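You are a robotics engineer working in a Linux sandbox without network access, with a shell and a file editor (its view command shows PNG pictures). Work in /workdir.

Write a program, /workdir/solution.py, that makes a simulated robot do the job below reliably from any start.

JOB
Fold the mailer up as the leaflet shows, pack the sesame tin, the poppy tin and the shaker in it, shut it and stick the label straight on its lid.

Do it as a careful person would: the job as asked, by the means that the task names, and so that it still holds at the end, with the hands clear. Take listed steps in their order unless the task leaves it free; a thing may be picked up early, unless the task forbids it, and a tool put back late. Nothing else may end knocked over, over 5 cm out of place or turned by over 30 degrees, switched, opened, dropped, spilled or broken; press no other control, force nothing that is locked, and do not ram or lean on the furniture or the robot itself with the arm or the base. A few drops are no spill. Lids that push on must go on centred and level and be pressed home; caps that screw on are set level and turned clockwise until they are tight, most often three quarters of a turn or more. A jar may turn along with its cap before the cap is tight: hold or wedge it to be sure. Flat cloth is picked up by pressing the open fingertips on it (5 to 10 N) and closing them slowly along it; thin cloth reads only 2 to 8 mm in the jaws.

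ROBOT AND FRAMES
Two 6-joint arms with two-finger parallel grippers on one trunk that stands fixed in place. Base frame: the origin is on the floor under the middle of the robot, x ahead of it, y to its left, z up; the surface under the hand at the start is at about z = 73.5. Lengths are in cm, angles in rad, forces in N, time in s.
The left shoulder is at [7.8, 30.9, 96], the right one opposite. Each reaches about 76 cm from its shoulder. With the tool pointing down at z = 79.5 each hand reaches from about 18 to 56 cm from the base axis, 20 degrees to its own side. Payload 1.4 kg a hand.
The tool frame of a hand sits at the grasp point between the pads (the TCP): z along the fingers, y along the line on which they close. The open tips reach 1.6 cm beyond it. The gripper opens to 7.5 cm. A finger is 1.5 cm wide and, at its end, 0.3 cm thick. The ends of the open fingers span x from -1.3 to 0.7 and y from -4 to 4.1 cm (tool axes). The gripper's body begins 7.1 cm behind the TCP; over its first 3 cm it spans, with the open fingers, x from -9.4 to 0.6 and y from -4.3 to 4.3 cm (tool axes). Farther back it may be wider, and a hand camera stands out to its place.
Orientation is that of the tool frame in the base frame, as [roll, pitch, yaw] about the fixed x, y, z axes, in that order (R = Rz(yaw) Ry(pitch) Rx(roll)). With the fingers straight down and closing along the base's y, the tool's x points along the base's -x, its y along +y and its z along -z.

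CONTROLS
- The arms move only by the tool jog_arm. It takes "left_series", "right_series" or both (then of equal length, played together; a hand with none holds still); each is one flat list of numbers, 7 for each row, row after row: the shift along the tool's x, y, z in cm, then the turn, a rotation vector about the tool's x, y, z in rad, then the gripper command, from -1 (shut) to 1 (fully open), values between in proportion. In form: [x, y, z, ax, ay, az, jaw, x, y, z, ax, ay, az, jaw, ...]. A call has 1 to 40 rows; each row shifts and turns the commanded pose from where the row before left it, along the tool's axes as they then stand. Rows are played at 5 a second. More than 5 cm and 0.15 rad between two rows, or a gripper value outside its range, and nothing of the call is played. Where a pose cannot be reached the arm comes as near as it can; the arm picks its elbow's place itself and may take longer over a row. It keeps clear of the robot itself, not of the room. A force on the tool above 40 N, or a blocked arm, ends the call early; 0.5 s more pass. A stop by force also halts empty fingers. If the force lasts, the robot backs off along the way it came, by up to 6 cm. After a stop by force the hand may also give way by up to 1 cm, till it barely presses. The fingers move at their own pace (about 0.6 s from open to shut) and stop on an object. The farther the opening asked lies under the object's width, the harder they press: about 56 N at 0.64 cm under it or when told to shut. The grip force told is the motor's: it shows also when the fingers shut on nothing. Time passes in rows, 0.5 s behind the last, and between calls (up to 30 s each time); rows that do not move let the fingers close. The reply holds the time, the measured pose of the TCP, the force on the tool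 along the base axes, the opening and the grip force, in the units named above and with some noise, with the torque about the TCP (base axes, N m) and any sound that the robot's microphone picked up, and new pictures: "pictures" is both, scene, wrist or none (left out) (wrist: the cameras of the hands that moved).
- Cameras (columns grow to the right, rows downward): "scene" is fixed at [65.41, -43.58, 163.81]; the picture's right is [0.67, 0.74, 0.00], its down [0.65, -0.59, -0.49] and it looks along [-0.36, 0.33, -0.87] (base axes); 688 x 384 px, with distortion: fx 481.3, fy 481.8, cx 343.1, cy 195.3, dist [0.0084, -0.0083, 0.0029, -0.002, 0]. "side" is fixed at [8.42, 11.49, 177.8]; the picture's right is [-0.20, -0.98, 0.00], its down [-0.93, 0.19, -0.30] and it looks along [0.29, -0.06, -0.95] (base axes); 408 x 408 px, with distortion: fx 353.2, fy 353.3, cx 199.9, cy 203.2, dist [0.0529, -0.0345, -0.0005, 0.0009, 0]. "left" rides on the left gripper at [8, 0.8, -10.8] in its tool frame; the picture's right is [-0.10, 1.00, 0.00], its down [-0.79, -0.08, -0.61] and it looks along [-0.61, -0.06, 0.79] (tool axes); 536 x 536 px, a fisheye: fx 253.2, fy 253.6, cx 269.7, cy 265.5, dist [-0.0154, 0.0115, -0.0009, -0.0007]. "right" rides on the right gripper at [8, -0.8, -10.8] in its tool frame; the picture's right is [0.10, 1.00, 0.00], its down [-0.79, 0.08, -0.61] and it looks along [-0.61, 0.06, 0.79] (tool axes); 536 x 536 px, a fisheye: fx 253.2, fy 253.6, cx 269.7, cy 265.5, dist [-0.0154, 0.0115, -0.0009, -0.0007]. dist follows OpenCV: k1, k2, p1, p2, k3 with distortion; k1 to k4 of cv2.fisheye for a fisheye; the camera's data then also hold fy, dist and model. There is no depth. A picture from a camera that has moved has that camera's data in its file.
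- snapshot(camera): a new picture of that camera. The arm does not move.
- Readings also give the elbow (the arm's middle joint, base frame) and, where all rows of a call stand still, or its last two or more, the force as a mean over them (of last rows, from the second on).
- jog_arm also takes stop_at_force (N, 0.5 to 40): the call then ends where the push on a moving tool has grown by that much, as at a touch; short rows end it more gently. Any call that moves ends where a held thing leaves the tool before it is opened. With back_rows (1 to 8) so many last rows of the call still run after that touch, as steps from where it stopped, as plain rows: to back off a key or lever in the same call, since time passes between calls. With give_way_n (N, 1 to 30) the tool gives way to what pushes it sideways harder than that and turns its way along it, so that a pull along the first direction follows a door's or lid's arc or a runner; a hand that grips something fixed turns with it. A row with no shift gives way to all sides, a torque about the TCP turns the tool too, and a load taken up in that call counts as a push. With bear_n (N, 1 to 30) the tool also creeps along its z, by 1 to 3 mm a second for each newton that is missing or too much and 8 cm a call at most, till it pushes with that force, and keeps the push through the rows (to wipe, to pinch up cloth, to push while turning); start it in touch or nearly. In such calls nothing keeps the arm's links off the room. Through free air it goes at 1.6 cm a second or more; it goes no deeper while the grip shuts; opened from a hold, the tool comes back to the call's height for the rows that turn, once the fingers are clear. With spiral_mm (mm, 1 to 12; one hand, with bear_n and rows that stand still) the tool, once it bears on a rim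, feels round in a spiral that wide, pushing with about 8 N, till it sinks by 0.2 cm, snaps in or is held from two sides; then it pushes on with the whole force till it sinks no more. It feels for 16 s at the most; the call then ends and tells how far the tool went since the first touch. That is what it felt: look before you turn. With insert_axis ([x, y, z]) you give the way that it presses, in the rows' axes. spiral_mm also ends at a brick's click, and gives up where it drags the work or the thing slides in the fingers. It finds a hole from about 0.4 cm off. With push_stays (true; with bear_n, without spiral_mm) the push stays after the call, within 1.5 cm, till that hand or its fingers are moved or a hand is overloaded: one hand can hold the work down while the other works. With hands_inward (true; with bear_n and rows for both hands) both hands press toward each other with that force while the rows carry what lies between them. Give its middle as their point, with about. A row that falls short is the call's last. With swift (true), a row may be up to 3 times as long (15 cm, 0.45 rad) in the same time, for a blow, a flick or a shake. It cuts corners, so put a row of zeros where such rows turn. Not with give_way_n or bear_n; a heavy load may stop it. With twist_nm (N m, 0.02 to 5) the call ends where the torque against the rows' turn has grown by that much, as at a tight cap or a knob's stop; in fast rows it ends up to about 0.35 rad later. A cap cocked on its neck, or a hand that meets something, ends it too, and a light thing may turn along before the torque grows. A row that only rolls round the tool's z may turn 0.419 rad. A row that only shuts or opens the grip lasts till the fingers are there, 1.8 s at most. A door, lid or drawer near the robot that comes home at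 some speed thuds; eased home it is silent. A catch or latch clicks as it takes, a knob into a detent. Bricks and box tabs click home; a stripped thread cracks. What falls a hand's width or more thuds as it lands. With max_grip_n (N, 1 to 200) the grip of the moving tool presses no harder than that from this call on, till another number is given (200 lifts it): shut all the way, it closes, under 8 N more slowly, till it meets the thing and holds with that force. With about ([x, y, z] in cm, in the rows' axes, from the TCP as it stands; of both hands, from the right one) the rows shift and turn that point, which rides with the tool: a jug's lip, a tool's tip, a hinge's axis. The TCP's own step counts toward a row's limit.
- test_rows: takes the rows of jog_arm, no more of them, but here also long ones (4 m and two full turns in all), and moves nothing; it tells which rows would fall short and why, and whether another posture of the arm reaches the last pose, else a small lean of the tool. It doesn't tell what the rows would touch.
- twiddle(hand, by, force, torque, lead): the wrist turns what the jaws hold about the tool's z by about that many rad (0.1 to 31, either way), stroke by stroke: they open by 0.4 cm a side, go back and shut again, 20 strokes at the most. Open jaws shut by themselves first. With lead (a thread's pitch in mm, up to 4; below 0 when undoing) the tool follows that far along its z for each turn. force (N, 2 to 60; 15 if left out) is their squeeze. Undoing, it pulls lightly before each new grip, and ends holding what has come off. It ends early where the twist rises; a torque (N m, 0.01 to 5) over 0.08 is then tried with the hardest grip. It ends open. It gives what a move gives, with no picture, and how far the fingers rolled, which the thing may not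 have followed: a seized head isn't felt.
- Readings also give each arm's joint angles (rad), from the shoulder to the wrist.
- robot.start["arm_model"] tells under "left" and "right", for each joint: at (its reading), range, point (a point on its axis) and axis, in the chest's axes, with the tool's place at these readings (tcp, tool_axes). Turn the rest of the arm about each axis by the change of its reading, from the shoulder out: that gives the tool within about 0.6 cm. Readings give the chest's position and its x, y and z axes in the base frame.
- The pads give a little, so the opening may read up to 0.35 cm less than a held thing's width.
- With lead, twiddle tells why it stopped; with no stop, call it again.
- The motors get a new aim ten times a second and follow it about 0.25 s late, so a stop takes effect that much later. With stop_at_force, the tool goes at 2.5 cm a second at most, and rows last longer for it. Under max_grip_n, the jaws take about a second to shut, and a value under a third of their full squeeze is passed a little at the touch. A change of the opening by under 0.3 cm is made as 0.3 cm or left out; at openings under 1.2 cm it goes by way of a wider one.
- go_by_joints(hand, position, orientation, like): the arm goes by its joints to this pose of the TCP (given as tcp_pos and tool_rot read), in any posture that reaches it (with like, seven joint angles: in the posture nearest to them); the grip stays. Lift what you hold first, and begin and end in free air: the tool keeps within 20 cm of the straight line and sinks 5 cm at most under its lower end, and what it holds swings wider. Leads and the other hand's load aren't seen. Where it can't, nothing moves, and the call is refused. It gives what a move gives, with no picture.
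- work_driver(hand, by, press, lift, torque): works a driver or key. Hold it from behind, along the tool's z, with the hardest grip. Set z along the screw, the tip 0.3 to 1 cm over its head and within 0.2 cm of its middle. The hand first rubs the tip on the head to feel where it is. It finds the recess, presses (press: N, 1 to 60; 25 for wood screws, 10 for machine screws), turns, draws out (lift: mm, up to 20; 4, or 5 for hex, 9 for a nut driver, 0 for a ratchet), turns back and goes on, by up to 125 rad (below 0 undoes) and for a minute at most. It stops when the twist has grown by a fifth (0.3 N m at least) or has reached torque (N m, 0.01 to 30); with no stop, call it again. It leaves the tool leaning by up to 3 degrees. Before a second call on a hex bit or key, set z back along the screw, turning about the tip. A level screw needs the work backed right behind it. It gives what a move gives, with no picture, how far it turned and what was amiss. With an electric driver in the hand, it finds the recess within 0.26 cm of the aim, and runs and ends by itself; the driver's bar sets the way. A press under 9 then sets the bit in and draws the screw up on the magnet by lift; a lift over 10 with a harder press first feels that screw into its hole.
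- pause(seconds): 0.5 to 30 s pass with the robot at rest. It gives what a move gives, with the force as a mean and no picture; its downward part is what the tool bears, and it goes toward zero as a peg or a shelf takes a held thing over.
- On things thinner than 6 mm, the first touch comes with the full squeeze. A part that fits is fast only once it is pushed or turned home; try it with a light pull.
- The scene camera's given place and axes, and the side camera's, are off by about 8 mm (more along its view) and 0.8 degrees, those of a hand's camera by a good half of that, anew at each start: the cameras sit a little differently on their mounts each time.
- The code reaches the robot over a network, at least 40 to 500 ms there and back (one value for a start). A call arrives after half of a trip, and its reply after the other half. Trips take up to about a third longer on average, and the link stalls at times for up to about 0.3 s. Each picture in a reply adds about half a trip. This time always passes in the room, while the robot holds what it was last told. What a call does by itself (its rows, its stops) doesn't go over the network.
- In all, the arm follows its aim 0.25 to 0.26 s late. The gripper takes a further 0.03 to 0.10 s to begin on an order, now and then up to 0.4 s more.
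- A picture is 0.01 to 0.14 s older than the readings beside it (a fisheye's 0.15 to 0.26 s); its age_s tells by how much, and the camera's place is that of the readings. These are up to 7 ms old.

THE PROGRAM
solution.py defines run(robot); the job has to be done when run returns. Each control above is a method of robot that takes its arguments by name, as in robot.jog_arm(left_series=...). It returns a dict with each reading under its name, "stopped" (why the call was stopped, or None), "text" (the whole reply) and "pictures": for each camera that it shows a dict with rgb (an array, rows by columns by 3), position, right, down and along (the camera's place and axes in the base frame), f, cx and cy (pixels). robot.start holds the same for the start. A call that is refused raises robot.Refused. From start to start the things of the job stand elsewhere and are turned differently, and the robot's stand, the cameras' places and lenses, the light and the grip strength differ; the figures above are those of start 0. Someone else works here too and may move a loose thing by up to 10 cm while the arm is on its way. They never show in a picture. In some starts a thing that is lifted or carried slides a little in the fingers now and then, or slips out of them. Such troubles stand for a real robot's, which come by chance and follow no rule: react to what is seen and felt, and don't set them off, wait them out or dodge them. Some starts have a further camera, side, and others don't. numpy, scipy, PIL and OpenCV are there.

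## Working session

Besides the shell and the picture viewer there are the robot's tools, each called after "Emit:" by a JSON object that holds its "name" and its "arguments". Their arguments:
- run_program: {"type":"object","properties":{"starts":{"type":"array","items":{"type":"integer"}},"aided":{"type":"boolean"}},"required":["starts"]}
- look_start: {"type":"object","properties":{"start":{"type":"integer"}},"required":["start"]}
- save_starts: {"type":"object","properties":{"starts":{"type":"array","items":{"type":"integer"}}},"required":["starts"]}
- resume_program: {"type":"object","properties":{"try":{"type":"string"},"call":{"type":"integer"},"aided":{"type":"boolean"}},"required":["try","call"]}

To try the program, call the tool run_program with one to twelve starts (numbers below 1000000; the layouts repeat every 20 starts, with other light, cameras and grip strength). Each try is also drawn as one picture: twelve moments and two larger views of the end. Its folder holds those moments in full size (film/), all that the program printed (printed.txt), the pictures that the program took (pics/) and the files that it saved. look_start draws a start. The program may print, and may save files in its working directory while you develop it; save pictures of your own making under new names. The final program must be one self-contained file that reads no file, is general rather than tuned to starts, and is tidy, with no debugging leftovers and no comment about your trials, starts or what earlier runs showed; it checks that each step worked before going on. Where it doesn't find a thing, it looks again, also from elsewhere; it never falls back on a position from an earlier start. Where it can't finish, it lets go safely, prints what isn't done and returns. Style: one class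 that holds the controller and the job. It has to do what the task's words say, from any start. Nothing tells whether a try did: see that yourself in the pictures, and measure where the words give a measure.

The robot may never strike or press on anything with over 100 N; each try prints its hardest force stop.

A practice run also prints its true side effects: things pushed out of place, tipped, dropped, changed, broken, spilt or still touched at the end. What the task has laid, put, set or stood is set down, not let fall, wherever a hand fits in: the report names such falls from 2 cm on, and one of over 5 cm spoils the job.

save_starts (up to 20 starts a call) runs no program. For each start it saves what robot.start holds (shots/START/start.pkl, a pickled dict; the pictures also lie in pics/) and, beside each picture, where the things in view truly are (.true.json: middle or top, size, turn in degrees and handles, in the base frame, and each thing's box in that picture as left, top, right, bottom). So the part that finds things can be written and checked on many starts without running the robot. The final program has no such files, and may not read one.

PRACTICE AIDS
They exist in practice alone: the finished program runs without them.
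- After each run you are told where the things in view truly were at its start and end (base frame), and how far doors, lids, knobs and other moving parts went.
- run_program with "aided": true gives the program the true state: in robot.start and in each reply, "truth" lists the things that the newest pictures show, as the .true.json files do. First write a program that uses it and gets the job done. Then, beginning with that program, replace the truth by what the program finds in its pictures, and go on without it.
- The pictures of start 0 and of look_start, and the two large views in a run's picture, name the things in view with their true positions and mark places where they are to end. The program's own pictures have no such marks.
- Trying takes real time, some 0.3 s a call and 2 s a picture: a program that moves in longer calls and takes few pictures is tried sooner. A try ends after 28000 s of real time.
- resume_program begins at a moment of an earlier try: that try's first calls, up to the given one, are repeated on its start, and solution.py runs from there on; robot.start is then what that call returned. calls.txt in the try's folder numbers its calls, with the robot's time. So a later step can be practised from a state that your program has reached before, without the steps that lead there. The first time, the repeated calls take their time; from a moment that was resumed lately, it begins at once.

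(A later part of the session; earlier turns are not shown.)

```bash
cd /workdir/dev; sed -n 430,842p src/e_job.py
```

```text
    def stand_back_wall_up(self):
        """The right hand pinches its back ear and holds the back wall upright by it."""
        back, start = np.array([DEPTH, 0, CARD / 2]), self.shape["back"]
        spot = np.array([7.85, -EAR, 2.54])
        self.to(RIGHT, apply(hinge(back, ry(-start)), spot) + [-1, 0, 7], aim(0, start - 26), 4, contact=TIP)
        self.confirm()
        for angle in np.linspace(start, 88, 5):
            self.to(RIGHT, apply(hinge(back, ry(-angle)), spot), aim(0, angle - 34),
                    force=(start - angle) / 6 * Z)
            if angle == start:
                self.jaws(RIGHT, 0)
        self.shape["back"] = 88

    # ------------------------------------------------------------ the containers

    def reach_for(self, spot, grip):
        self.frame = on_table(*spot)
        self.to(LEFT, 11 * Z, grip, 7.5, contact=-.4 * X)
        self.to(LEFT, GRIP_HEIGHT * Z)

    def best_grip(self, name, spot, pitches):
        """The left hand's orientation that has most room at a container's spot, with its cost."""
        card = cKDTree(rim_points(self.shape))
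        options = []
        for pitch in pitches:
            for turn in (0, 20, -20, 40, -40):
                grip = aim(bearing(spot - shoulder(LEFT)[:2]) + turn, pitch)
                script = self.rehearse(self.reach_for, spot, grip)
                centres, radii = self.margins(script)[1][1]
                gaps = [(card.query(centres)[0] - radii).min()]
                gaps += [(np.linalg.norm(centres - [*place, TABLE + 2], axis=-1) - radii).min() - 2.8
                         for other, place in self.goods.items() if other != name]
                cost = self.crowding(script) + np.sum(np.maximum(1.5 - np.array(gaps), 0) ** 2)
                options.append((cost + .005 * (abs(turn) + pitch), grip))
        return min(options, key=lambda option: option[0])

    def pick_up(self, name, grip, height):
        """The left hand takes a container by its sides and lifts it."""
        diameter, spot = GOODS[name][0], self.goods[name]
        self.frame = on_table(*spot)
        self.to(LEFT, 12 * Z, grip, 7.5, contact=-.4 * X)
        self.to(LEFT, 7 * Z)
        self.photograph()
        if self.rehearsal is None:
            self.require(self.find_goods([self.views[LEFT]], [name]), f"the {name} is gone")
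            self.require(np.linalg.norm(self.goods[name] - spot) < 2.5, f"the {name} has moved")
        self.frame = on_table(*self.goods[name])
        self.to(LEFT, 6 * Z)
        self.to(LEFT, GRIP_HEIGHT * Z, speed=.8)
        self.jaws(LEFT, diameter - 1.5)
        self.to(LEFT, height * Z, speed=2)
        self.carried = name, self.frame, grip
        self.check_held(name)

    def set_down(self, name, frame, grip, height):
        self.frame = frame
        self.to(LEFT, height * Z, grip, contact=-.4 * X, speed=2)
        self.to(LEFT, min(height, 5) * Z)
        self.to(LEFT, GRIP_HEIGHT * Z, speed=.7)
        self.release(name, 2)
        self.to(LEFT, 12 * Z)

    def check_held(self, name):
        self.play()
        if not self.holds(abs(self.opening(LEFT) - GOODS[name][0]) < .8):
            self.carried = None
            raise RuntimeError(f"the {name} isn't in the hand")

    def release(self, name, gap):
        self.check_held(name)
        if self.rehearsal is None:
            self.goods[name], self.carried = apply(self.goal[LEFT].tool, -.4 * X)[:2], None
        self.jaws(LEFT, GOODS[name][0] + gap)

    def set_aside(self, name, swept=None):
        """Stand a container on a free spot to the left, from where it can be packed."""
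        start = self.goods[name]
        swept = swept or cKDTree(rim_points(self.shape)[:, :2])
        others = np.array([place for other, place in self.goods.items() if other != name] + [(0, 0)])
        spots = plane((30, 57, 24, 55), 0, 1.5).reshape(-1, 3)
        rim = np.array([[4 * cos(angle), 4 * sin(angle), 0] for angle in range(0, 360, 45)])
        on_bare_table, spots = is_bare(self.table, spots[:, None] + rim).min(1) > .5, spots[:, :2]
        free = on_bare_table & (cKDTree(others).query(spots)[0] > 10) & (swept.query(spots)[0] > 5)
        self.require(free.any(), f"there is no free spot for the {name}")
        row = cKDTree([(x, 49.5) for x in (33, 43.5, 54)])
        spot = min(spots[free], key=lambda spot: row.query(spot)[0] + .2 * abs(spot[0] - start[0]))
        grip = self.best_grip(name, start, (20, 30, 38, 45))[1]
        height = self.travel_height(name, spot)
        self.pick_up(name, grip, height)
        turn = bearing(spot - shoulder(LEFT)[:2]) - bearing(grip[:, 2])
        self.set_down(name, on_table(*spot, turn), grip, height)

    def travel_height(self, name, target):
        """A container is carried just above the table, or just above the others in its way."""
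        way = cKDTree(np.linspace(self.goods[name], target, 20))
        return GRIP_HEIGHT + max([1.5] + [GOODS[other][1] + 1 for other, place in self.goods.items()
                                          if other != name and way.query(place)[0] < 9])

    def clear_table(self):
        """While the blank is flat, stand the containers in a row where they are out of the way."""
        for name in sorted(GOODS, key=lambda name: -self.goods[name][1]):
            if self.goods[name][1] < 42:
                self.repeat(f"set the {name} aside", self.set_aside, name)

    def pack(self, name):
        """Stand a container in the box, in its own place or the nearest one that is free."""
        diameter, _, usual, _ = GOODS[name]

        def misfit(v):
            gaps = [np.linalg.norm(place - [0, v]) - (diameter + GOODS[other][0]) / 2
                    for other, place in self.packed.items()]
            return abs(v - usual) - 50 * min([.3] + gaps)

        v = min(np.arange(-6, 6.1, .1), key=misfit)
        self.make_room((41, 6, 0), self.put_in, name, v)
        cost, grip = self.best_grip(name, self.goods[name], (20,))
        if cost > 2:
            self.set_aside(name)
            self.look()
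            grip = self.best_grip(name, self.goods[name], (20,))[1]
        height = self.travel_height(name, apply(self.frame, [-4, 21, 0])[:2]) + .5
        self.pick_up(name, grip, height)
        self.put_in(name, v, height)

    def put_in(self, name, v, height=5):
        self.set_place(self.place())
        self.to(LEFT, [-4, 21, height], ry(-10) @ aim(-80, 20), contact=-.4 * X)
        self.confirm(follow=True)
        self.check_held(name)
        self.to(LEFT, [-3, 18, CARRY_HEIGHT], ry(-16) @ aim(-85, 20))
        self.to(LEFT, [-1, v, CARRY_HEIGHT], ry(-16) @ aim(-90, 20))
        self.to(LEFT, [.1, v, 8])
        self.to(LEFT, [.1, v, 4.5], speed=2)
        self.to(LEFT, [.1, v, 3.2], speed=.7)
        self.release(name, .7)
        self.to(LEFT, [-.5, v, 9])
        self.to(LEFT, [-2, v, 11])
        self.to(LEFT, [-4, 20, 12], ry(-12) @ aim(-75, 20))

    def is_packed(self, name):
        """Whether a container stands in the box; if so, it no longer counts as on the table."""
        place = apply(np.linalg.inv(on_table(*self.place())), [*self.goods[name], TABLE])[:2]
        if all(abs(place) < (DEPTH, WIDTH)):
            self.packed[name] = place
            del self.goods[name]
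        return name in self.packed

    def pack_all(self):
        for name in GOODS:
            self.repeat(f"pack the {name}", self.pack, name, check=self.is_packed)

    # ------------------------------------------------------------ the lid

    def sweep_wing(self, grip, height):
        """One finger swings a wing in, and the jaws squeeze it against the standing lid."""
        def go(point, width, **options):
            self.to(LEFT, point, grip, width, contact=finger(width, -np.sign(grip[0, 1])), **options)

        def behind_wing(angle):
            lead = np.interp(angle, [0, 15, 60, 110], [0, 1.2, .8, 0])
            return np.array([DEPTH - lead, WING, height]) + rz(angle) @ [.6, 3.7 - lead / 3, 0]

        go(behind_wing(-35) + 5 * Y, 0)
        go(behind_wing(-35), 0, speed=2)
        for angle in (0, 15, 45, 75, 100, 120):
            go(behind_wing(angle), max(0, 6.7 - behind_wing(angle)[0]), force=-2.3 * rz(angle) @ X, speed=1.2)
        go([3.3, 7, height], 2.9, speed=1)
        go([5.4, 6.8, height], 0)
        self.wait(4)
        self.play()
        self.feel(("wing", self.side), .38 < self.opening(LEFT) < 1, "a wing didn't fold")

    def crease_lid(self):
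        """Fold both wings and the tuck flap in, and bend the lid forward."""
        grip, crease = aim(90, -48), np.array([DEPTH, 0, WALL + CARD / 2])
        self.hold_front(-2, 16)
        self.confirm(follow=True)
        self.to(LEFT, [-2, 23, 12], aim(0, 10), 0, contact=TIP)
        self.to(LEFT, [6, 20, 11], ry(-10) @ aim(90, -35))
        self.sweep_wing(grip, 11.3)
        self.to(LEFT, force=-10 * Z)
        self.jaws(RIGHT, 3)
        self.to(RIGHT, [-DEPTH, -5, 9])
        self.to(RIGHT, [-4, -20, 14], aim(90, 40), 0)
        self.confirm(follow=True)
        self.to(RIGHT, [7, -21, 15], aim(90, 50))
        self.side = RIGHT
        self.sweep_wing(aim(-90, 60), 13.2)
        self.side = LEFT
        self.wait(20)
        self.to(RIGHT, [4, -8.5, 13.5], width=5.5, contact=TIP)
        self.wait(2)
        self.to(RIGHT, [4, -13, 14])
        self.crease_flap(crease + LID * Z - 2 * Y)

        def bend(angle, spot=(-.25, 7, 5.36), **options):
            self.to(LEFT, crease + ry(-angle) @ spot, ry(-angle) @ grip, contact=TIP, **options)

        for angle in np.linspace(0, 63, 5)[1:]:
            bend(angle, force=-(4 + angle / 15) * Z)
        self.wait(16)
        bend(50, force=-2 * Z)
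        bend(32, force=-2 * Z)
        bend(32, (-1.5, 8.5, 5.8), width=5)
        self.wait(2)
        bend(32, (-1.5, 14, 8))
        self.to(LEFT, [1, 19, 15], ry(-15) @ aim(70, -25))

    def crease_flap(self, crease):
        """The right hand twists the tuck flap forward, then one finger pushes it on to the wings."""
        grip = aim(90, 45)
        self.to(RIGHT, [DEPTH, -13, 20], grip, 4)
        self.to(RIGHT, crease + 3 * Z)
        self.jaws(RIGHT, 0)
        self.play()
        self.require(self.opening(RIGHT) > .1, "the tuck flap was missed")
        for angle in (20, 45, 68):
            self.to(RIGHT, crease + 3 * ry(-angle) @ Z, ry(-angle) @ grip)
        self.wait(4)
        self.to(RIGHT, crease + ry(-58) @ [.2, 0, 3.2], width=3, contact=finger(3, -1))
        self.to(RIGHT, crease + ry(-55) @ [.2, 0, 4.3])
        for angle in (70, 85, 100, 118):
            self.to(RIGHT, crease + ry(-angle) @ [.2, 0, 4.3], width=4.5, contact=finger(4.5, -1),
                    force=-6 * ry(-angle) @ X, speed=.8)
        self.wait(10)
        for angle in (100, 70):
            self.to(RIGHT, crease + ry(-angle) @ [.8, 0, 4.3])
        self.to(RIGHT, crease + ry(-68) @ [0, -5, 9])
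        self.to(RIGHT, [-9, -16, 15], ry(-20) @ aim(90, 40), contact=TIP)

    def shut(self):
        """With the left hand as a backstop, one finger tucks the flap in and the other presses the lid."""
        crease, grip = np.array([DEPTH, 0, WALL + CARD / 2]), aim(90, 28)
        lid, flap = self.shape["lid"], self.shape["flap"]

        def on_flap(lid, flap, lean, width, push, up=0, **options):
            point = crease + LID * ry(-lid) @ Z + ry(-lid - flap) @ [CARD / 2, 0, 3.3] + up * Z
            self.to(RIGHT, point, ry(-lean) @ grip, width, force=push * ry(-lid - flap) @ [-1, 0, .2],
                    contact=finger(width), **options)

        def on_lid(lid, lean, width, push):
            self.to(RIGHT, crease + ry(-lid) @ [CARD / 2, 0, 7.2], ry(-lean) @ grip, width,
                    force=-push * Z, contact=finger(width, -1), speed=.45)

        self.to(LEFT, [8, 17, 13], aim(-60, 35), 0, contact=TIP)
        self.to(RIGHT, [-5, -14, 19], ry(-20) @ aim(70, 28), 6.5, contact=finger(6.5), together=True)
        self.to(LEFT, [10, 8, 12], aim(-90, 45))
        on_flap(lid, flap, 20, 6.5, 0, 4, together=True)
        self.confirm()
        on_flap(lid, flap, 20, 6.5, 0, 1)
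        on_flap((lid + 50) / 2, flap + 4, 20, 6.5, 1, speed=.7)
        on_flap(50, 72, 20, 6.5, 1.5, speed=.7)
        self.to(LEFT, [9, -2.8, 8])
        self.to(LEFT, [8.5, -2.8, 3.5])
        self.to(LEFT, [7, -2.8, 3.2], speed=.6)
        self.play()
        for angle, lean, push in ((85, 22, 3.5), (100, 25, 5.3), (116, 28, 7.5)):
            on_flap(52, angle, lean, 6, push, speed=.4)
            self.to(LEFT, force=(1.5 - push) * X, together=True)
            self.play()
        on_flap(60, 116, 30, 5.4, 7.5, speed=.4)
        on_flap(68, 116, 32, 4.6, 7.5, speed=.4)
        self.play()
        self.require(self.miss(RIGHT)[0] < 2.2, "the finger slid off the tuck flap")
        on_lid(70, 16, 5.5, 3)
        self.to(LEFT, together=True)
        on_lid(76, 14, 6.5, 3)
        on_lid(90, 14, 6.5, 12)
        self.wait(12)
        self.to(LEFT, [9, -1, 5])
        self.to(LEFT, [8, 12, 12])
        self.to(RIGHT)
        self.to(RIGHT, [-7, 0, 12])
        self.to(RIGHT, [-7, -3, 20])
        self.to(RIGHT, [-4, -18, 19], ry(-10) @ aim(70, 28))

    # ------------------------------------------------------------ the label

    def take_label(self, grip):
        """Scoop up the end of the label that overhangs the feeder, pinch it and peel it off."""
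        before = self.label
        self.frame = on_table(*before) @ pose(FEEDER[1, 2] * Z)
        self.to(RIGHT, [-7, 0, 6], grip, 4, contact=finger(4))
        self.photograph()
        if self.rehearsal is None:
            self.require(self.find_feeder([self.views[RIGHT]]), "the label isn't on its feeder")
            self.require(np.linalg.norm((self.label - before) * [1, 1, .15]) < 3, "the feeder has moved")
        self.frame = on_table(*self.label) @ pose(FEEDER[1, 2] * Z)
        self.to(RIGHT, [-6.5, 0, -1.2])
        self.to(RIGHT, [-4, 0, -1.2], speed=.6)
        self.to(RIGHT, [-3, 0, .5], speed=.4)
        self.to(RIGHT, [-3, 0, .6], width=2, contact=finger(2))
        self.to(RIGHT, [-3, 0, .8], width=0, contact=TIP)
        self.wait(4)
        self.to(RIGHT, [-2.6, 0, 3], speed=.5)
        self.to(RIGHT, [-.5, 0, 6], speed=.5)
        self.to(RIGHT, [-.5, 0, 9], speed=.7)
        self.photograph()
        if self.rehearsal is None:
            self.require(not self.find_feeder([self.views[RIGHT]]), "the label stayed on its feeder")

    def lay_label(self, grip):
        """Lay the label down from its far end, hold it there, let go and press it on all over."""
        def hold_at(slope, up=0, **options):
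            self.to(RIGHT, [5.1, LABEL_V, 5.85 + up] - 7.8 * ry(slope) @ X, grip, 0, contact=TIP, **options)

        def dab(u, v):
            self.to(LEFT, [u, LABEL_V + v, 7.3], aim(-100, 45), 0, contact=TIP)
            self.to(LEFT, [u, LABEL_V + v, 6], speed=.7)
            self.to(LEFT, force=-7 * Z)
            self.wait(2)

        def lift(u, v):
            self.to(LEFT)
            self.to(LEFT, [u, LABEL_V + v, 7.3])

        self.set_place(self.place())
        hold_at(51, 3)
        self.to(LEFT, [9, 7, 18], aim(-115, 45), 0, contact=TIP, together=True)
        self.confirm(follow=True)
        self.to(LEFT, [4, 12, 11], aim(-100, 45))
        hold_at(51, .6, speed=.6)
        hold_at(51, -.2, speed=.2)
        self.wait(2)
        for slope in (40, 30, 20, 12):
            hold_at(slope, speed=.4)
        dab(3.6, 0)
        lift(3.6, 0)
        dab(1.8, .7)
        self.to(RIGHT, [5.1, LABEL_V, 5.85] - 7.8 * ry(12) @ X, width=1.5, contact=finger(1.5))
        self.wait(4)
        self.to(RIGHT, [-7, LABEL_V, 7.2], speed=.4)
        self.to(RIGHT, [-10, -14, 13], aim(0, 20))
        lift(1.8, .7)
        for u in (0, -1.9, -3.7, 1.9, 3.7):
            for v in (-1.8, 1.8):
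                dab(u, v)
                lift(u, v)
        self.to(LEFT, [2, 8, 13])

    def label_is_on(self):
        """Whether the label is seen lying flat on the lid."""
        found = [find_label(self.views[hand], around(self.place(), 14), WALL) for hand in HANDS]
        found = [label for label in found if label]
        if found:
            skew = (min(found)[3] - self.shape["yaw"] + 90) % 180 - 90
            self.require(abs(skew) < 10, f"the label has stuck {abs(skew):.0f} degrees askew")
        return bool(found)

    def stick_label(self):
        """Choose the grip that has most room both at the feeder and over the lid, and use it."""
        options = []
        for heading in (90, -90):
            for pitch in (0, -10, -20):
                lay = ry(-45) @ aim(heading, pitch)
                cost = self.best_place(self.rehearse(self.lay_label, lay), (44, 6, 30))[0]
                for take in (lay, ry(15) @ lay, ry(20) @ lay):
                    options.append((cost + self.crowding(self.rehearse(self.take_label, take)), take, lay))
        _, take, lay = min(options, key=lambda option: option[0])
        self.make_room((44, 6, 30), self.lay_label, lay)
        self.take_label(take)
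        self.lay_label(lay)

    # ------------------------------------------------------------ the job

    def steps(self):
        """The job as a list of (what is to be done, the call that does it)."""
        def fold(what, *details):
            return what, partial(self.fold, what, *details)

        def repeat(what, action, check=None):
            return what, partial(self.repeat, what, action, check=check)

        def pair(panel, usual, least):
            return {(panel, side): (usual, least) for side in HANDS}

        lift = {side: (f"lift the {NAME[side]} side flap", self.lift_side_flap, (40, 8, 0),
                       {("outer", side): (20, 12)}, side) for side in HANDS}
        return [
            repeat("find the things", self.survey),
            ("clear the table", self.clear_table),
            *[fold(f"fold the {NAME[side]} back ear", self.fold_back_ear, (33, 3, 0),
                   {("back ear", side): (90, 70)}, side) for side in HANDS],
            fold("raise the walls", self.raise_walls, (33, 3, 0),
                 {"back": (44, 25), "front": (54, 30), "tilt": (0, ANY)}),
            fold("crease the front wall", self.crease_front, (35, 4, 0),
                 {"front": (86, FELT), **pair("front ear", -10, ANY)}),
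            fold("fold the front ears", self.fold_front_ears, (40, 8, 0), pair("front ear", 98, FELT)),
            *[fold(*lift[side]) for side in HANDS],
            *[fold(f"roll the {NAME[side]} side wall", self.roll_side_wall, (42, 8, 0),
                   {("outer", side): (90, 70), ("top", side): (86, ANY), ("inner", side): (94, FELT),
                    "back": (88, ANY), "front": (88, ANY)}, side, lift[side]) for side in HANDS],
            ("pack the tins and the shaker", self.pack_all),
            fold("crease the lid", self.crease_lid, (41, 6, 0),
                 {"lid": (33, 17), "flap": (62, 20), **pair("wing", 102, FELT)}),
            fold("shut the lid", self.shut, (41, 6, 0), {"lid": (90, 78), "flap": (88, 70)}),
            repeat("stick the label on", self.stick_label, self.label_is_on),
        ]

    def run(self):
        steps = self.steps()
        try:
            while steps:
                steps[0][1]()
                steps.pop(0)
        except RuntimeError as trouble:
            self.let_go()
            print(f"Stopped: {trouble}. Not done: {', '.join(what for what, _ in steps)}.")


def run(robot):
    MailerJob(robot).run()
```

```bash
cd /workdir/dev; sed -n 1,276p src/a_geometry.py; cat sh.py | head -80
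```

```text
"""Fold a mailer, pack two tins and a shaker in it, shut it and label it.

Lengths are in cm, forces in N and angles in degrees, except for joint angles (rad).
Moves are written in the mailer's frame: the origin is on the table under the middle of its
base, u points from the front wall to the back wall, v to the left and z up.
"""
import re
from contextlib import suppress
from functools import partial
from types import SimpleNamespace

import cv2
import numpy as np
from scipy.optimize import least_squares
from scipy.spatial import cKDTree
from scipy.spatial.transform import Rotation

X, Y, Z = np.eye(3)
LEFT, RIGHT = 1, -1
HANDS = (LEFT, RIGHT)
NAME = {LEFT: "left", RIGHT: "right"}
TABLE = 73.5
ATTEMPTS = 5
FELT, ANY = None, -90               # in place of the least angle that a crease has to show


# ---------------------------------------------------------------- rigid motions

def sin(angle):
    return np.sin(np.radians(angle))


def cos(angle):
    return np.cos(np.radians(angle))


def bearing(vector):
    return np.degrees(np.arctan2(vector[1], vector[0]))


def spin(axis, radians):
    """Rotation matrices about coordinate axis 0, 1 or 2."""
    matrix = np.zeros(np.shape(radians) + (3, 3))
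    i, j = (axis + 1) % 3, (axis + 2) % 3
    matrix[..., axis, axis] = 1
    matrix[..., i, i] = matrix[..., j, j] = np.cos(radians)
    matrix[..., j, i] = np.sin(radians)
    matrix[..., i, j] = -matrix[..., j, i]
    return matrix


def rx(angle):
    return spin(0, np.radians(angle))


def ry(angle):
    return spin(1, np.radians(angle))


def rz(angle):
    return spin(2, np.radians(angle))


def pose(position=(0, 0, 0), rotation=np.eye(3)):
    matrix = np.zeros(np.shape(position)[:-1] + (4, 4))
    matrix[..., :3, :3], matrix[..., :3, 3], matrix[..., 3, 3] = rotation, position, 1
    return matrix


def on_table(x, y, yaw=0):
    return pose([x, y, TABLE], rz(yaw))


def apply(frame, points):
    """Carry many points by one frame, or one point by many frames."""
    return (frame[..., :3, :3] @ np.asarray(points, float)[..., None])[..., 0] + frame[..., :3, 3]


def rotvec(rotation):
    return Rotation.from_matrix(rotation).as_rotvec()


def blend(first, second, share, point=np.zeros(3)):
    """The pose between two others for which `point` travels on a straight line."""
    turn = rotvec(first[:3, :3].T @ second[:3, :3])
    rotation = first[:3, :3] @ Rotation.from_rotvec(share * turn).as_matrix()
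    place = (1 - share) * apply(first, point) + share * apply(second, point)
    return pose(place - rotation @ point, rotation)


def aim(heading=0, pitch=0, lean=0):
    """A tool orientation. All zero: fingers down, jaws across u, camera on the robot's side."""
    return rz(heading) @ rx(lean) @ ry(-pitch) @ np.diag([-1., 1, -1])


# ---------------------------------------------------------------- the arms

TIP = np.array([0, 0, 1.7])
WRIST_TO_TCP = np.array([4.4, 0, 16.63])
FLANGE = np.array([[0, 0, 1.], [0, 1, 0], [-1, 0, 0]])
UPPER_ARM, FOREARM, WRIST_LINK = np.array([0, 0, 26.4]), np.array([24.5, 0, 6]), 7.4
JOINT_RANGE = np.array([[-2.583, -1.535, .035, -1.535, .035, -2.059],
                        [3.019, 2.059, 3.054, 1.535, 3.106, 2.059]])
STIFFNESS = np.array([80, 80, 80, 10, 10, 10.])       # N m per rad of the joint servos
FLEX = np.array([.1, 0, .03, .1, .12, .1])            # unread give, as a share of the servos'
STICTION = np.array([4, 11, 10, 8, 5, 4]) * 1e-3      # lag of a joint behind its command
# What is calibrated in an arm: six joint offsets, six bendings per N m of gravity, the camera's
# shift and turn, and the tool's shift in the posture HOME, where the readings are nearly right.
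ERROR_MEAN = np.r_[0, -.3, .45, -.85, 0, 0, 0, .025, .13, .42, .6, .4, -.15, 0, .13, 0, .15, 0, .53, 0, .53]
ERROR_SPREAD = np.r_[.4, .3, .55, 1.5, 1.5, 3.5, .001, .02, [.1] * 4, [.35] * 3, [.25] * 3, [.15] * 3]
HOME = np.array([0, .2, 2.16, .7, np.pi / 2, 0])


def shoulder(hand):
    return np.array([6, 30 * hand, 96.])


def links(hand, joints):
    """Origins and orientations of the six links of an arm, and the tool's pose."""
    q = np.moveaxis(joints, -1, 0)
    turns = [spin(2, -hand * q[0])]
    for axis, angle in ((1, q[1]), (1, q[2] - np.pi / 2), (1, q[3]),
                        (2, hand * (q[4] - np.pi / 2)), (0, -hand * q[5])):
        turns.append(turns[-1] @ spin(axis, angle))
    origins = [shoulder(hand) + turns[0] @ np.zeros(3)]
    for turn, link in zip(turns, (2 * X, UPPER_ARM, FOREARM, WRIST_LINK * X, np.zeros(3))):
        origins.append(origins[-1] + turn @ link)
    tool = turns[5] @ FLANGE
    return origins, turns, pose(origins[5] + tool @ WRIST_TO_TCP, tool)


def forward(hand, joints):
    return links(hand, joints)[2]


def solve_arm(hand, tool):
    """Joint angles for tool poses, and how far (rad) they stay inside the arm's limits."""
    x, y, z = np.moveaxis(apply(tool, -WRIST_TO_TCP) - shoulder(hand), -1, 0)
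    swing = np.arctan2(y, x)
    wrist = spin(2, -swing) @ tool[..., :3, :3] @ FLANGE.T
    pitch = np.arctan2(-wrist[..., 2, 0], wrist[..., 0, 0])
    out, up = np.hypot(x, y) - 2 - WRIST_LINK * np.cos(pitch), z + WRIST_LINK * np.sin(pitch)
    upper, fore, span = UPPER_ARM[2], np.linalg.norm(FOREARM), np.hypot(out, up)
    bend = np.arccos(np.clip((span ** 2 - upper ** 2 - fore ** 2) / (2 * upper * fore), -1, 1))
    lift = np.arctan2(out, up) - np.arctan2(fore * np.sin(bend), upper + fore * np.cos(bend))
    elbow = bend + np.arctan2(FOREARM[2], FOREARM[0])
    joints = np.stack([-hand * swing, lift, elbow, pitch - lift - elbow + np.pi / 2,
                       hand * np.arcsin(np.clip(wrist[..., 1, 0], -1, 1)) + np.pi / 2,
                       hand * np.arctan2(wrist[..., 1, 2], wrist[..., 1, 1])], -1)
    room = np.minimum(joints - JOINT_RANGE[0], JOINT_RANGE[1] - joints).min(-1)
    return joints, np.minimum(room, (upper + fore - span) / 10)


def torques(hand, origins, turns, point, force):
    """Joint torques (N m) of a force that acts at a point."""
    axes = (-hand * Z, Y, Y, Y, hand * Z, -hand * X)
    return np.stack([np.sum(np.cross(point - origin, force) * (turn @ axis), -1) / 100
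                     for origin, turn, axis in zip(origins, turns, axes)], -1)


def gravity(hand, joints):
    """Joint torques of the arm's own weight."""
    at, turns, _ = links(hand, joints)
    masses = ((1.24, (at[1] + at[2]) / 2), (.85, (at[2] + at[3]) / 2),
              (.46, at[4] + turns[3] @ (3.95 * Z)), (.35, at[4] + turns[4] @ (3.5 * X)),
              (.6, at[4] + turns[5] @ (7.6 * X)))
    return sum(torques(hand, at, turns, centre, -9.81 * mass * Z) * (np.arange(6) <= link)
               for link, (mass, centre) in enumerate(masses, 1))


def joint_error(hand, joints, errors):
    """How far the joints truly stand from their readings."""
    return np.radians(errors[:6] + errors[6:12] * gravity(hand, joints))


def arm_shift(hand, errors):
    """How far a whole arm truly stands from where it is drawn."""
    return (forward(hand, HOME) - forward(hand, HOME + np.radians(errors[:6])))[:3, 3] + errors[18:]


def true_tool(hand, joints, errors):
    return pose(arm_shift(hand, errors)) @ forward(hand, joints + joint_error(hand, joints, errors))


def camera_mount(nominal, errors):
    """The camera's true pose in the tool's frame."""
    turn = Rotation.from_rotvec(errors[15:18], degrees=True).as_matrix()
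    return pose(nominal[:3, 3] + errors[12:15], turn @ nominal[:3, :3])


# ---------------------------------------------------------------- the mailer

CARD = .28                          # thickness
DEPTH, WIDTH = 5.65, 10.83          # half sizes of the base
EAR, WING = 10.48, 9.73             # v of the ears' and the wings' creases
WALL, LID = 5.8, 11.                # lengths of the walls and of the lid
BOX_TOP = WALL + CARD


def draw_blank():
    """The flat blank as {panel: (parent, point on its crease, axis that folds it up, outline)}."""
    def mirrored(half):
        return half + [(u, -v) for u, v in half[::-1]]

    def strip(inner, outer, half):
        return [(-half, inner), (half, inner), (half, outer), (-half, outer)]

    ear = [(5.9, EAR), (11.2, EAR), (11.15, 13.4), (9.75, 15.8), (6.1, 15.8)]
    panels = {
        "base": (None, (0, 0), Z, mirrored([(-DEPTH, WIDTH), (DEPTH, WIDTH)])),
        "front": ("base", (-DEPTH, 0), Y,
                  mirrored([(-DEPTH, EAR), (-11.4, EAR), (-11.4, 1.1), (-10.5, .5)])),
        "back": ("base", (DEPTH, 0), -Y, mirrored([(DEPTH, EAR), (11.45, EAR)])),
        "lid": ("back", (11.45, 0), -Y, mirrored([(11.45, WING), (22.45, WING)])),
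        "flap": ("lid", (22.45, 0), -Y,
                 mirrored([(22.45, 9.32), (26.2, 9.2), (27.4, 8.6), (27.86, 7.4)])),
    }
    for side in HANDS:
        for name, parent, crease, outline in (
                ("front ear", "front", EAR, [(-u, v) for u, v in ear]),
                ("back ear", "back", EAR, ear),
                ("outer", "base", WIDTH, strip(WIDTH, 16.62, 5.8)),
                ("top", ("outer", side), 16.62, strip(16.62, 17.32, 5.4)),
                ("inner", ("top", side), 17.32,
                 [(v, u) for u, v in mirrored([(17.32, 5.35), (23, 5.15), (23, 4.1), (23.3, 3.9),
                                               (23.3, 2.1), (23, 1.9)])]),
                ("wing", "lid", WING,
                 [(11.7, WING), (13, 12.3), (16.4, 14.7), (20.1, 14.7), (21.75, WING)])):
            panels[name, side] = (parent, (0, side * crease), side * X,
                                  [(u, side * v) for u, v in outline])
    return panels


def sample_outlines(panels, step=.7):
    """Points along all outlines: their place, direction, panel, and whether they are corners."""
    samples = []
    for index, (_, _, _, outline) in enumerate(panels.values()):
        corners = np.c_[outline, np.zeros(len(outline))]
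        for start, end in zip(corners, np.roll(corners, -1, 0)):
            length = np.linalg.norm(end - start)
            samples += [(start + share * (end - start), (end - start) / length, index, share == 0)
                        for share in np.linspace(0, 1, int(length / step) + 1, endpoint=False)]
    return map(np.array, zip(*samples))


PANELS = draw_blank()
RIM, RIM_DIRECTION, RIM_PANEL, RIM_CORNER = sample_outlines(PANELS)
RIM_STARTS = np.flatnonzero(np.diff(RIM_PANEL)) + 1
PLACE = ("x", "y", "yaw")
# A mailer's shape is a dict of its pose and the angle of each panel's crease. "tilt" lifts the
# base about the back crease and leaves the back wall as it stands.
FLAT = dict.fromkeys(PLACE + ("z", "roll", "tilt") + tuple(PANELS)[1:], 0.)


def panel_frames(shape):
    """For each panel, the motion that takes it from the flat blank's mid-plane into the room."""
    frames = {"base": pose([shape["x"], shape["y"], TABLE + CARD / 2 + shape["z"]], rz(shape["yaw"]))
              @ pose(DEPTH * X, ry(shape["tilt"]) @ rx(shape["roll"])) @ pose(-DEPTH * X)}
    for name, (parent, (u, v), axis, _) in PANELS.items():
        if parent:
            angle = shape[name] + shape["tilt"] * (name == "back")
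            turn = cv2.Rodrigues(axis * np.radians(angle))[0]
            frames[name] = frames[parent] @ pose([u, v, 0] - turn @ [u, v, 0], turn)
    return np.array(list(frames.values()))


def rim_points(shape, eye=None):
    """The outline points in the room; with an eye, on the faces that it sees."""
    frames = panel_frames(shape)
    if eye is not None:
        normals = frames[:, :3, 2]
        facing = np.sign(np.sum((eye - frames[:, :3, 3]) * normals, 1, keepdims=True))
        frames[:, :3, 3] += CARD / 2 * facing * normals
    return apply(frames[RIM_PANEL], RIM)


#!/usr/bin/env python3
"""sh.py RUN[:s1,s2] [from-step[-to-step]] [c from-to]: compact log"""
import sys,re,glob,os
run,_,ss=sys.argv[1].partition(':');a=sys.argv[2] if len(sys.argv)>2 else '0-99';bycall=a[0]=='c';a=a.lstrip('c').split('-');lo,hi=int(a[0]),int(a[-1]);G=os.environ.get('G');V=os.environ.get('V')
for d in ([f'/workdir/runs/{run}_start{s}' for s in ss.split(',')] if ss else sorted(glob.glob(f'/workdir/runs/{run}*'),key=lambda d:int(re.search(r'start(\d+)',d)[1]))):
    print('####',d.split('/')[-1]);k=n=0;out=[]
    for l in open(d+'/log.txt'):
        l=re.sub(r' +',' ',l.strip()).replace('[ ','[').replace(' ]',']')
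        m=re.match(r'== (\d+)',l);k=int(m[1]) if m else k
        m=re.match(r'(\d+) ',l);n=int(m[1]) if m else n
        if not lo<=(n if bycall else k)<=hi or (G and not re.search(G,l)): continue
        def hand(m):
            e=[float(x) for x in m[3].split()];w=float(m[4]);big=max(map(abs,e))>.45
            return f" {m[1]}"+(f"[{m[2]}]" if V else '')+(f"e[{m[3]}]" if big or V else '')+(f"w{m[4]}" if w<6.5 else '') if big or V or (.05<w<2) or (w<5.5 and 'check_held' in l) else ''
        l=re.sub(r' ([lr]) \[([^]]*)\] e \[([^]]*)\] w (\S+)',hand,l)
        if l.startswith('PLACE') and not V:
            m=re.match(r'PLACE (\[.*?\]) (\S+) (.*)',l);l=l if float(m[2])>1.5 else 'P'+m[1]
        if l.startswith('SEE') and not V: l=re.sub(r'SEE (\d+) (\S+) \[[^]]*\] err ',r'S\1 \2 ',l)
        l=re.sub(r'\b0\.(\d)',r'.\1',l);l=re.sub(r'-?0\.(?=[ \]])','0',l);l=re.sub(r'(\d)\.(?=[ \]])',r'\1',l)[:int(os.environ.get('W',230))]
        if l[0] in 'SP' and out and not G: out[-1]+=' | '+l
        else: out.append((f'({n}) ' if G and not l[0].isdigit() else '')+l)
    print('\n'.join(out[:int(os.environ.get('N',300))]))
```

```bash
cd /workdir/dev; cat harness.py | head -120; sed -n '/^def arm_balls/,/^def box_distance/p' src/*.py | head -60; grep -n "TRUNK\|FEEDER =" src/*.py | head
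```

```text
# ======== practice harness ========
import pickle,time,traceback,base64,zlib
np.set_printoptions(precision=1,suppress=True,linewidth=220)
TN={'front':'front wall','back':'back wall','lid':'lid','flap':'tuck flap',**{(k,s):NAME[s]+' '+n for s in HANDS for k,n in(('front ear',)*2,('back ear',)*2,('outer','outer wall'),('top','wall top'),('inner','inner wall'),('wing','lid wing'))}}
SH={k:''.join(w[0] for w in n.split()).upper() for k,n in TN.items()}
class Dev(MailerJob):
    def __init__(s,robot):
        super().__init__(robot);s.n=0;s.k=0;s.tr={};s._f=open('log.txt','w');s._keep=[];s._calls=[];s._mem={};s._t=time.time()
        s.note(robot.start)
    def log(s,*a): print(*a,file=s._f,flush=True)
    def note(s,r):
        A={}
        for t in r.get('truth') or []:
            if t['name']=='mailer': A['M']=(*t['centre'][:2],(t['yaw']+270)%360-180,t['tilt'])
            elif 'now' in t: A[''.join(w[0] for w in t['name'].split()[1:]).upper()]=int(round(t['now']))
            elif 'centre' in t: A[t['name'].replace(' ','')[:6]]=(*t['centre'],*([t['yaw']+90] if 'label' in t['name'] else []),t['tilt'])
        o=[f'{k}={v}'.replace(' ','').replace('.0,',',').replace('.0)',')') for k,v in sorted(A.items()) if np.max(abs(np.subtract(s.tr.get('_'+k,0),v)))>(1.5 if np.isscalar(v) else .15) and not s.tr.update({'_'+k:v})];s.tr.update(A);s.fresh=set(A);return o
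    def send(s,series,**k):
        super().send(series,**k);s.n+=1;r=s.reply
        tag=[f.name for f in traceback.extract_stack() if f.name not in('send','play','photograph')][-1]
        extra=[l.replace('out of reach, approached as far as the arm can','SHORT')[:110] for l in r['text'].split('\n') if l and not l.startswith(('left_','right_','chest','time','stops so')) and 'allow' not in l]
        o=[]
        if r['stopped']: extra+=[str(r[NAME[h]+'_wrist_force']) for h in series]
        for h in series:
            g=s.reached[h];I=np.linalg.inv(s.frame);p=apply(I@s.true_pose(h),g.contact);o+=[NAME[h][0],p,'e',p-apply(I@g.tool,g.contact),'w',round(r[NAME[h]+'_width'],1)]
        s._calls.append({h:(s.command[h],s.reading(h),s.lag[h],s.reached[h].force,r[NAME[h]+'_width']) for h in series})
        s.log(s.n,tag,*(['!!']+extra if extra else []),*o,*s.note(r))
    def photograph(s):
        super().photograph()
        if s.rehearsal is None: s._keep.append(dict(n=s.n,shape=dict(s.shape),tr=dict(s.tr),fresh=s.fresh,pose={k:v.pose for k,v in s.views.items()},cmd=dict(s.command),reply={**s.reply,'pictures':{k:{**p,'rgb':cv2.imencode('.jpg',p['rgb'],[1,97])[1]} for k,p in s.reply['pictures'].items()}}))
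    def measure(s,spread,guesses=({},)):
        f=super().measure(spread,guesses);s._keep[-1].update(fit=f.shape,spread=spread,guesses=guesses);p=np.array([f.shape[k] for k in PLACE])
        s.log('  SEE',f.points,round(f.share,2),p,*(['err',p-s.tr['M'][:3]] if 'M' in s.fresh else []),*[f"{SH.get(k,k)}={f.shape[k]:.0f}~{f.doubt[k]:.0f}/{s.tr.get(SH.get(k),'')}{'' if SH.get(k) in s.fresh else '?'}" for k in spread if spread[k]>5 or abs(f.shape[k]-s.shape[k])>5]);return f
    def best_place(s,script,usual):
        c,p=super().best_place(script,usual);s.log('  PLACE',p,round(c,1),np.minimum(9,s.margins(script,on_table(*p)@np.linalg.inv(script.frame))[0]));return c,p
    def survey(s):
        super().survey();s.log('  CAL',s.errors[1],s.errors[-1]);s.log('  FOUND',s.place(),*s.goods.values(),s.label,s.leaflet[:2,3],round(bearing(s.leaflet[:,0])),s.scene_pose is not None,'TRUE',*[s.tr.get(k,())[:n] for k,n in(('M',3),('sesame',2),('poppyt',2),('shaker',2),('label',4))])
    def find_feeder(s,views):
        r=super().find_feeder(views)
        if r and len(views)==1: s.log('  SEE label',s.label,s.tr.get('label'))
        return r
    def label_is_on(s):
        s.log('  SEE label',*[np.array(find_label(s.views[h],around(s.place(),14),WALL)) for h in HANDS],s.tr.get('label'));return super().label_is_on()
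    def guarded(s,what,action,*a):
        def act(*a):
            try: action(*a);s.play()
            except RuntimeError as e: s.log('  FAIL',what,e);raise
        return super().guarded(what,act,*a)
    def run(s):
        try:
            S=s.steps()
            while s.k<min(len(S),UNTIL):
                what,step=S[s.k];s._mem[s.n]=pickle.dumps({k:v for k,v in s.__dict__.items() if k[0]!='_' and k not in('robot','reply','views')})
                s.log('==',s.k,what,'call',s.n,'t',round(s.reply['time']),round(time.time()-s._t));step();s.k+=1
            s.log('== END',s.n,round(s.reply['time']),round(time.time()-s._t))
        except RuntimeError as e: s.log('== GAVE UP',e)
        except Exception: s.log('== CRASH',traceback.format_exc()[-1500:])
        finally: pickle.dump(s._calls,open('calls.pkl','wb'));pickle.dump(s._keep,open('keep.pkl','wb'));pickle.dump(s._mem,open('mem.pkl','wb'))
def run(robot):
    d=Dev(robot)
    if RESUME: d.__dict__.update(pickle.loads(zlib.decompress(base64.b64decode(RESUME))))
    d.run()
RESUME=None;UNTIL=99
def arm_balls(hand, joints, widths):
    """Centres and radii of balls that cover a gripper and its wrist in a series of postures."""
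    at, turns, tool = links(hand, joints)
    balls = [(at[4] + 4 * turns[3][..., 2], 4), (at[3], 4), (apply(tool, [8.3, .8 * hand, -12.4]), 2.4)]
    for side in (-1, 1):
        jaw = tool[..., :3, 1] * side * widths[..., None] / 2
        for x, y, z, radius in ((0, .15, 1.3, .4), (-1.2, .4, -.8, 1.2), (-4, .8, -2.6, 1),
                                (-8, .8, -3.8, .8), (0, 1, -4.5, 1)):
            balls.append((apply(tool, [x, side * y, z]) + jaw, radius))
        balls += [(apply(tool, [x, side * 2.8, -8.5]), 1.8) for x in (-1, -8)]
    centres, radii = zip(*balls)
    return np.stack(centres, -2), np.array(radii)


def finger(width, side=1):
    """The tip of one finger in the tool's frame, with the jaws open by `width`."""
    return np.array([0, side * width / 2, TIP[2]])


def hinge(point, rotation):
    """The motion that turns about a point."""
    return pose(point - rotation @ point, rotation)


class MailerJob:
    """Controller and job. Steps are written for the left side; `self.side` mirrors them."""

    def __init__(self, robot):
        self.robot = robot
        self.reply = robot.start
        self.errors = dict.fromkeys(HANDS, ERROR_MEAN)
        self.command = {hand: self.reading(hand) for hand in HANDS}
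        self.lag, self.trims = dict.fromkeys(HANDS, np.zeros(6)), 0
        self.goal, self.moves = {}, []
        self.rest_goals()
        self.side, self.frame = 1, on_table(0, 0)
        self.rehearsal = None
        self.attempt = 0
        self.shape, self.loose, self.felt = dict(FLAT), {}, set()
        self.clicks = 0
        self.scene_pose = None
        self.views = {}
        self.goods, self.packed, self.carried = {}, {}, None
        self.label, self.leaflet, self.table = None, None, None

    # ------------------------------------------------------------ readings

    def reading(self, hand):
        rotation = Rotation.from_euler("xyz", self.reply[NAME[hand] + "_tool_rot"])
        return pose(self.reply[NAME[hand] + "_tcp_pos"], rotation.as_matrix())

    def true_pose(self, hand):
        """Where a tool truly is: its reading, with the arm's errors and its give under load."""
        joints = solve_arm(hand, self.reading(hand))[0]
        strain = solve_arm(hand, self.command[hand])[0] - joints
        give = FLEX * (strain - np.clip(strain, -STICTION, STICTION))
        return true_tool(hand, joints - give, self.errors[hand])

    def opening(self, hand):
        return self.reply[NAME[hand * self.side] + "_width"]
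src/c_finders.py:12:FEEDER = np.array([[-2.1, -6, -1], [9.7, 6, 7.5]])      # corners, from below the label's middle
src/c_finders.py:135:TRUNK = (np.array([[-20, -60, 79], [16.2, 60, 86.5]]), np.array([[-20, -8, 0], [13.1, 8, 200]]))
src/d_control.py:439:                spare += [15 * room.min(), min((box_distance(centres, box) - radii).min() for box in TRUNK)]
```

```bash
cd /workdir/dev; N=14 ./sh.py 063:20,25,29,22 13 | sed 's/ [ps][a-z]*=([^)]*)//g'
```

```text
#### 063_start20
== 13 shut the lid call 144 t 698 1484 | P[41.8 6.7 2.6]
145 confirm L=33 | S430 .97 [.1 -.1 -.1]
146 shut re[-.2 -.3 -.5]w6.4 L=53 TF=78
147 shut re[-.2 -.4 -.9]w6.1 L=58 TF=89
148 shut re[.1 -.4 -.8]w6.1 TF=108
149 shut !! stopped in row 3 (left hand): the arm was blocked (hand on something outside); the commanded pose is now the m [-.2, .6, .0] [-1.2, .0, 1.2] le[.8 .2 .6]w0.0 re[-2 -.4 -1.1]w6.1 L=54 M=(42.2,6.8,3,0) TF=95 poppyt=(43.2
FAIL shut the lid stopped in row 3 (left hand): the arm was blocked (hand on something outside); the commanded pose is now the measured one
150 let_go le[-.8 -.1 -.3]w2.0 re[.7 -.1 .4] M=(41,6.8,5,0)
151 act le[-.5 -.1 .2] re[.9 -.1 .5] | S382 .95 [0 0 -.5] L=37~1/54? TF=63~2/95? | P[41 6.8 4.5]
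152 confirm le[-.5 .2 -.2]w0.0 re[.6 -.2 .4] L=35 TF=63 | S418 .96 [-.1 0 -.5]
153 shut L=52 TF=78
154 shut re[.2 -.5 -.5]w6.0 L=57 TF=91
155 shut re[.3 -.6 -.5]w6.0 TF=111
156 shut !! stopped in row 3 (left hand): the arm was blocked (hand on something outside); the commanded pose is now the m [.6, .0, .6] [-1.3, .0, .5] le[1 .1 .5]w0.0 re[-1.9 -.5 -.6]w6.0 M=(41.7,7,6,0) TF=90 poppyt=(42.8,7.3,75,0
#### 063_start25
== 13 shut the lid call 132 t 632 1315 | P[42.5 6.5 5.9]
133 confirm L=35 | S373 .95 [.1 0 -.8]
134 shut L=50 TF=85
135 shut L=52 TF=98
136 shut re[.3 -.6 -.4]w5.9 L=45 M=(42.2,6.3,7,0) TF=116
137 shut !! stopped in row 3 (left hand): the arm was blocked (hand on something outside); the commanded pose is now the m [.6, .4, -.1] [-1.3, -.8, .4] le[.8 .3 .3]w0.0 re[-1.7 -.5 -.7]w5.9 TF=104
FAIL shut the lid stopped in row 3 (left hand): the arm was blocked (hand on something outside); the commanded pose is now the measured one
138 let_go M=(41.4,6.1,8,0)
139 act re[.5 -.2 .3] | S428 .98 [0 -.1 .2] L=37~1/45? TF=75~2/104? | P[41.4 6 8.2]
140 confirm re[.6 0 0] L=36 TF=74 | S357 .95 [-.1 .1 -.2]
141 shut re[.5 -.2 -.1] L=52 M=(41.6,6.1,9,0) TF=83
142 shut re[.6 -.4 0]w6.0 L=54 TF=96
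143 shut re[.5 -.7 -.5]w6.0 L=47 M=(41.3,6,9,0) TF=116
144 shut !! stopped in row 2 (left hand): the arm was blocked (hand on something outside); the commanded pose is now the m [1.5, .7, -1.4] [-.3, .2, -.4] le[.9 -.1 .7]w0.0 re[-1.3 -.6 -.5]w6.0 L=43 TF=101
#### 063_start29
== 13 shut the lid call 138 t 683 1403 | P[41.7 7.5 -.8]
139 confirm L=33 | S434 .94 [0 -.3 .4]
140 shut L=52 TF=78
141 shut re[-.2 -.3 -.6]w6.1 L=56 M=(41.6,7.5,-1,0) TF=90
142 shut re[0 -.3 -.6]w6.1 TF=109
143 shut !! stopped in row 3 (left hand): the arm was blocked (hand on something outside); the commanded pose is now the m [.3, -.2, .3] [-1.0, -.4, 1.1] le[1.2 .4 .3]w0.0 re[-1.9 -.2 -.5]w6.1 L=51 M=(42.5,7.5,1,0) TF=93 poppyt=(4
FAIL shut the lid stopped in row 3 (left hand): the arm was blocked (hand on something outside); the commanded pose is now the measured one
144 let_go le[-.9 -.1 -.1]w2.0 re[.6 -.1 .4] L=36 M=(41.6,7.9,5,0)
145 act le[-.5 -.1 .4] re[.7 -.3 .3] | S376 .98 [0 -.1 .1] L=38~1/36? TF=63~2/93? | P[41.6 7.8 5.1]
146 confirm le[-.5 .1 -.3]w0.0 re[.6 -.1 0] TF=63 | S430 .97 [-.1 -.2 .2]
147 shut L=51 TF=77
148 shut re[.1 -.4 -.5]w6.0 L=56 TF=90
149 shut re[.2 -.4 -.6]w6.0 M=(41.6,7.8,6,0) TF=110
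150 shut !! stopped in row 1 (left hand): the arm was blocked (hand on something outside); the commanded pose is now the m [-1.0, .0, .1] [-.7, .8, .3] le[1.1 0 .6]w0.0 re[-1.9 -.2 -.5]w6.0 L=54 M=(42.5,8,5,0) TF=90 poppyt=(43.6,8
#### 063_start22
== 13 shut the lid call 131 t 625 1332 | P[41.1 6.7 .2]
132 confirm L=34 | S357 .93 [-.1 0 -.5]
133 shut re[-.6 -.2 -.5] L=52 TF=74
134 shut re[-.5 -.3 -.8]w6.0 L=55 M=(40.9,6.8,1,0) TF=86
135 shut re[-.3 -.4 -.9]w6.0 M=(40.8,6.8,2,0) TF=105
136 shut re[-.5 -.5 -.7]w6.0 TF=116
137 shut re[-.1 -.6 -.1]w4.6 L=67
138 act L=91 M=(39.8,6.3,3,0)
139 act
140 act | S501 .96 [.2 -.1 -.8] LOW=84~2/90 L=89~2/91? TF=87~1/116?
```

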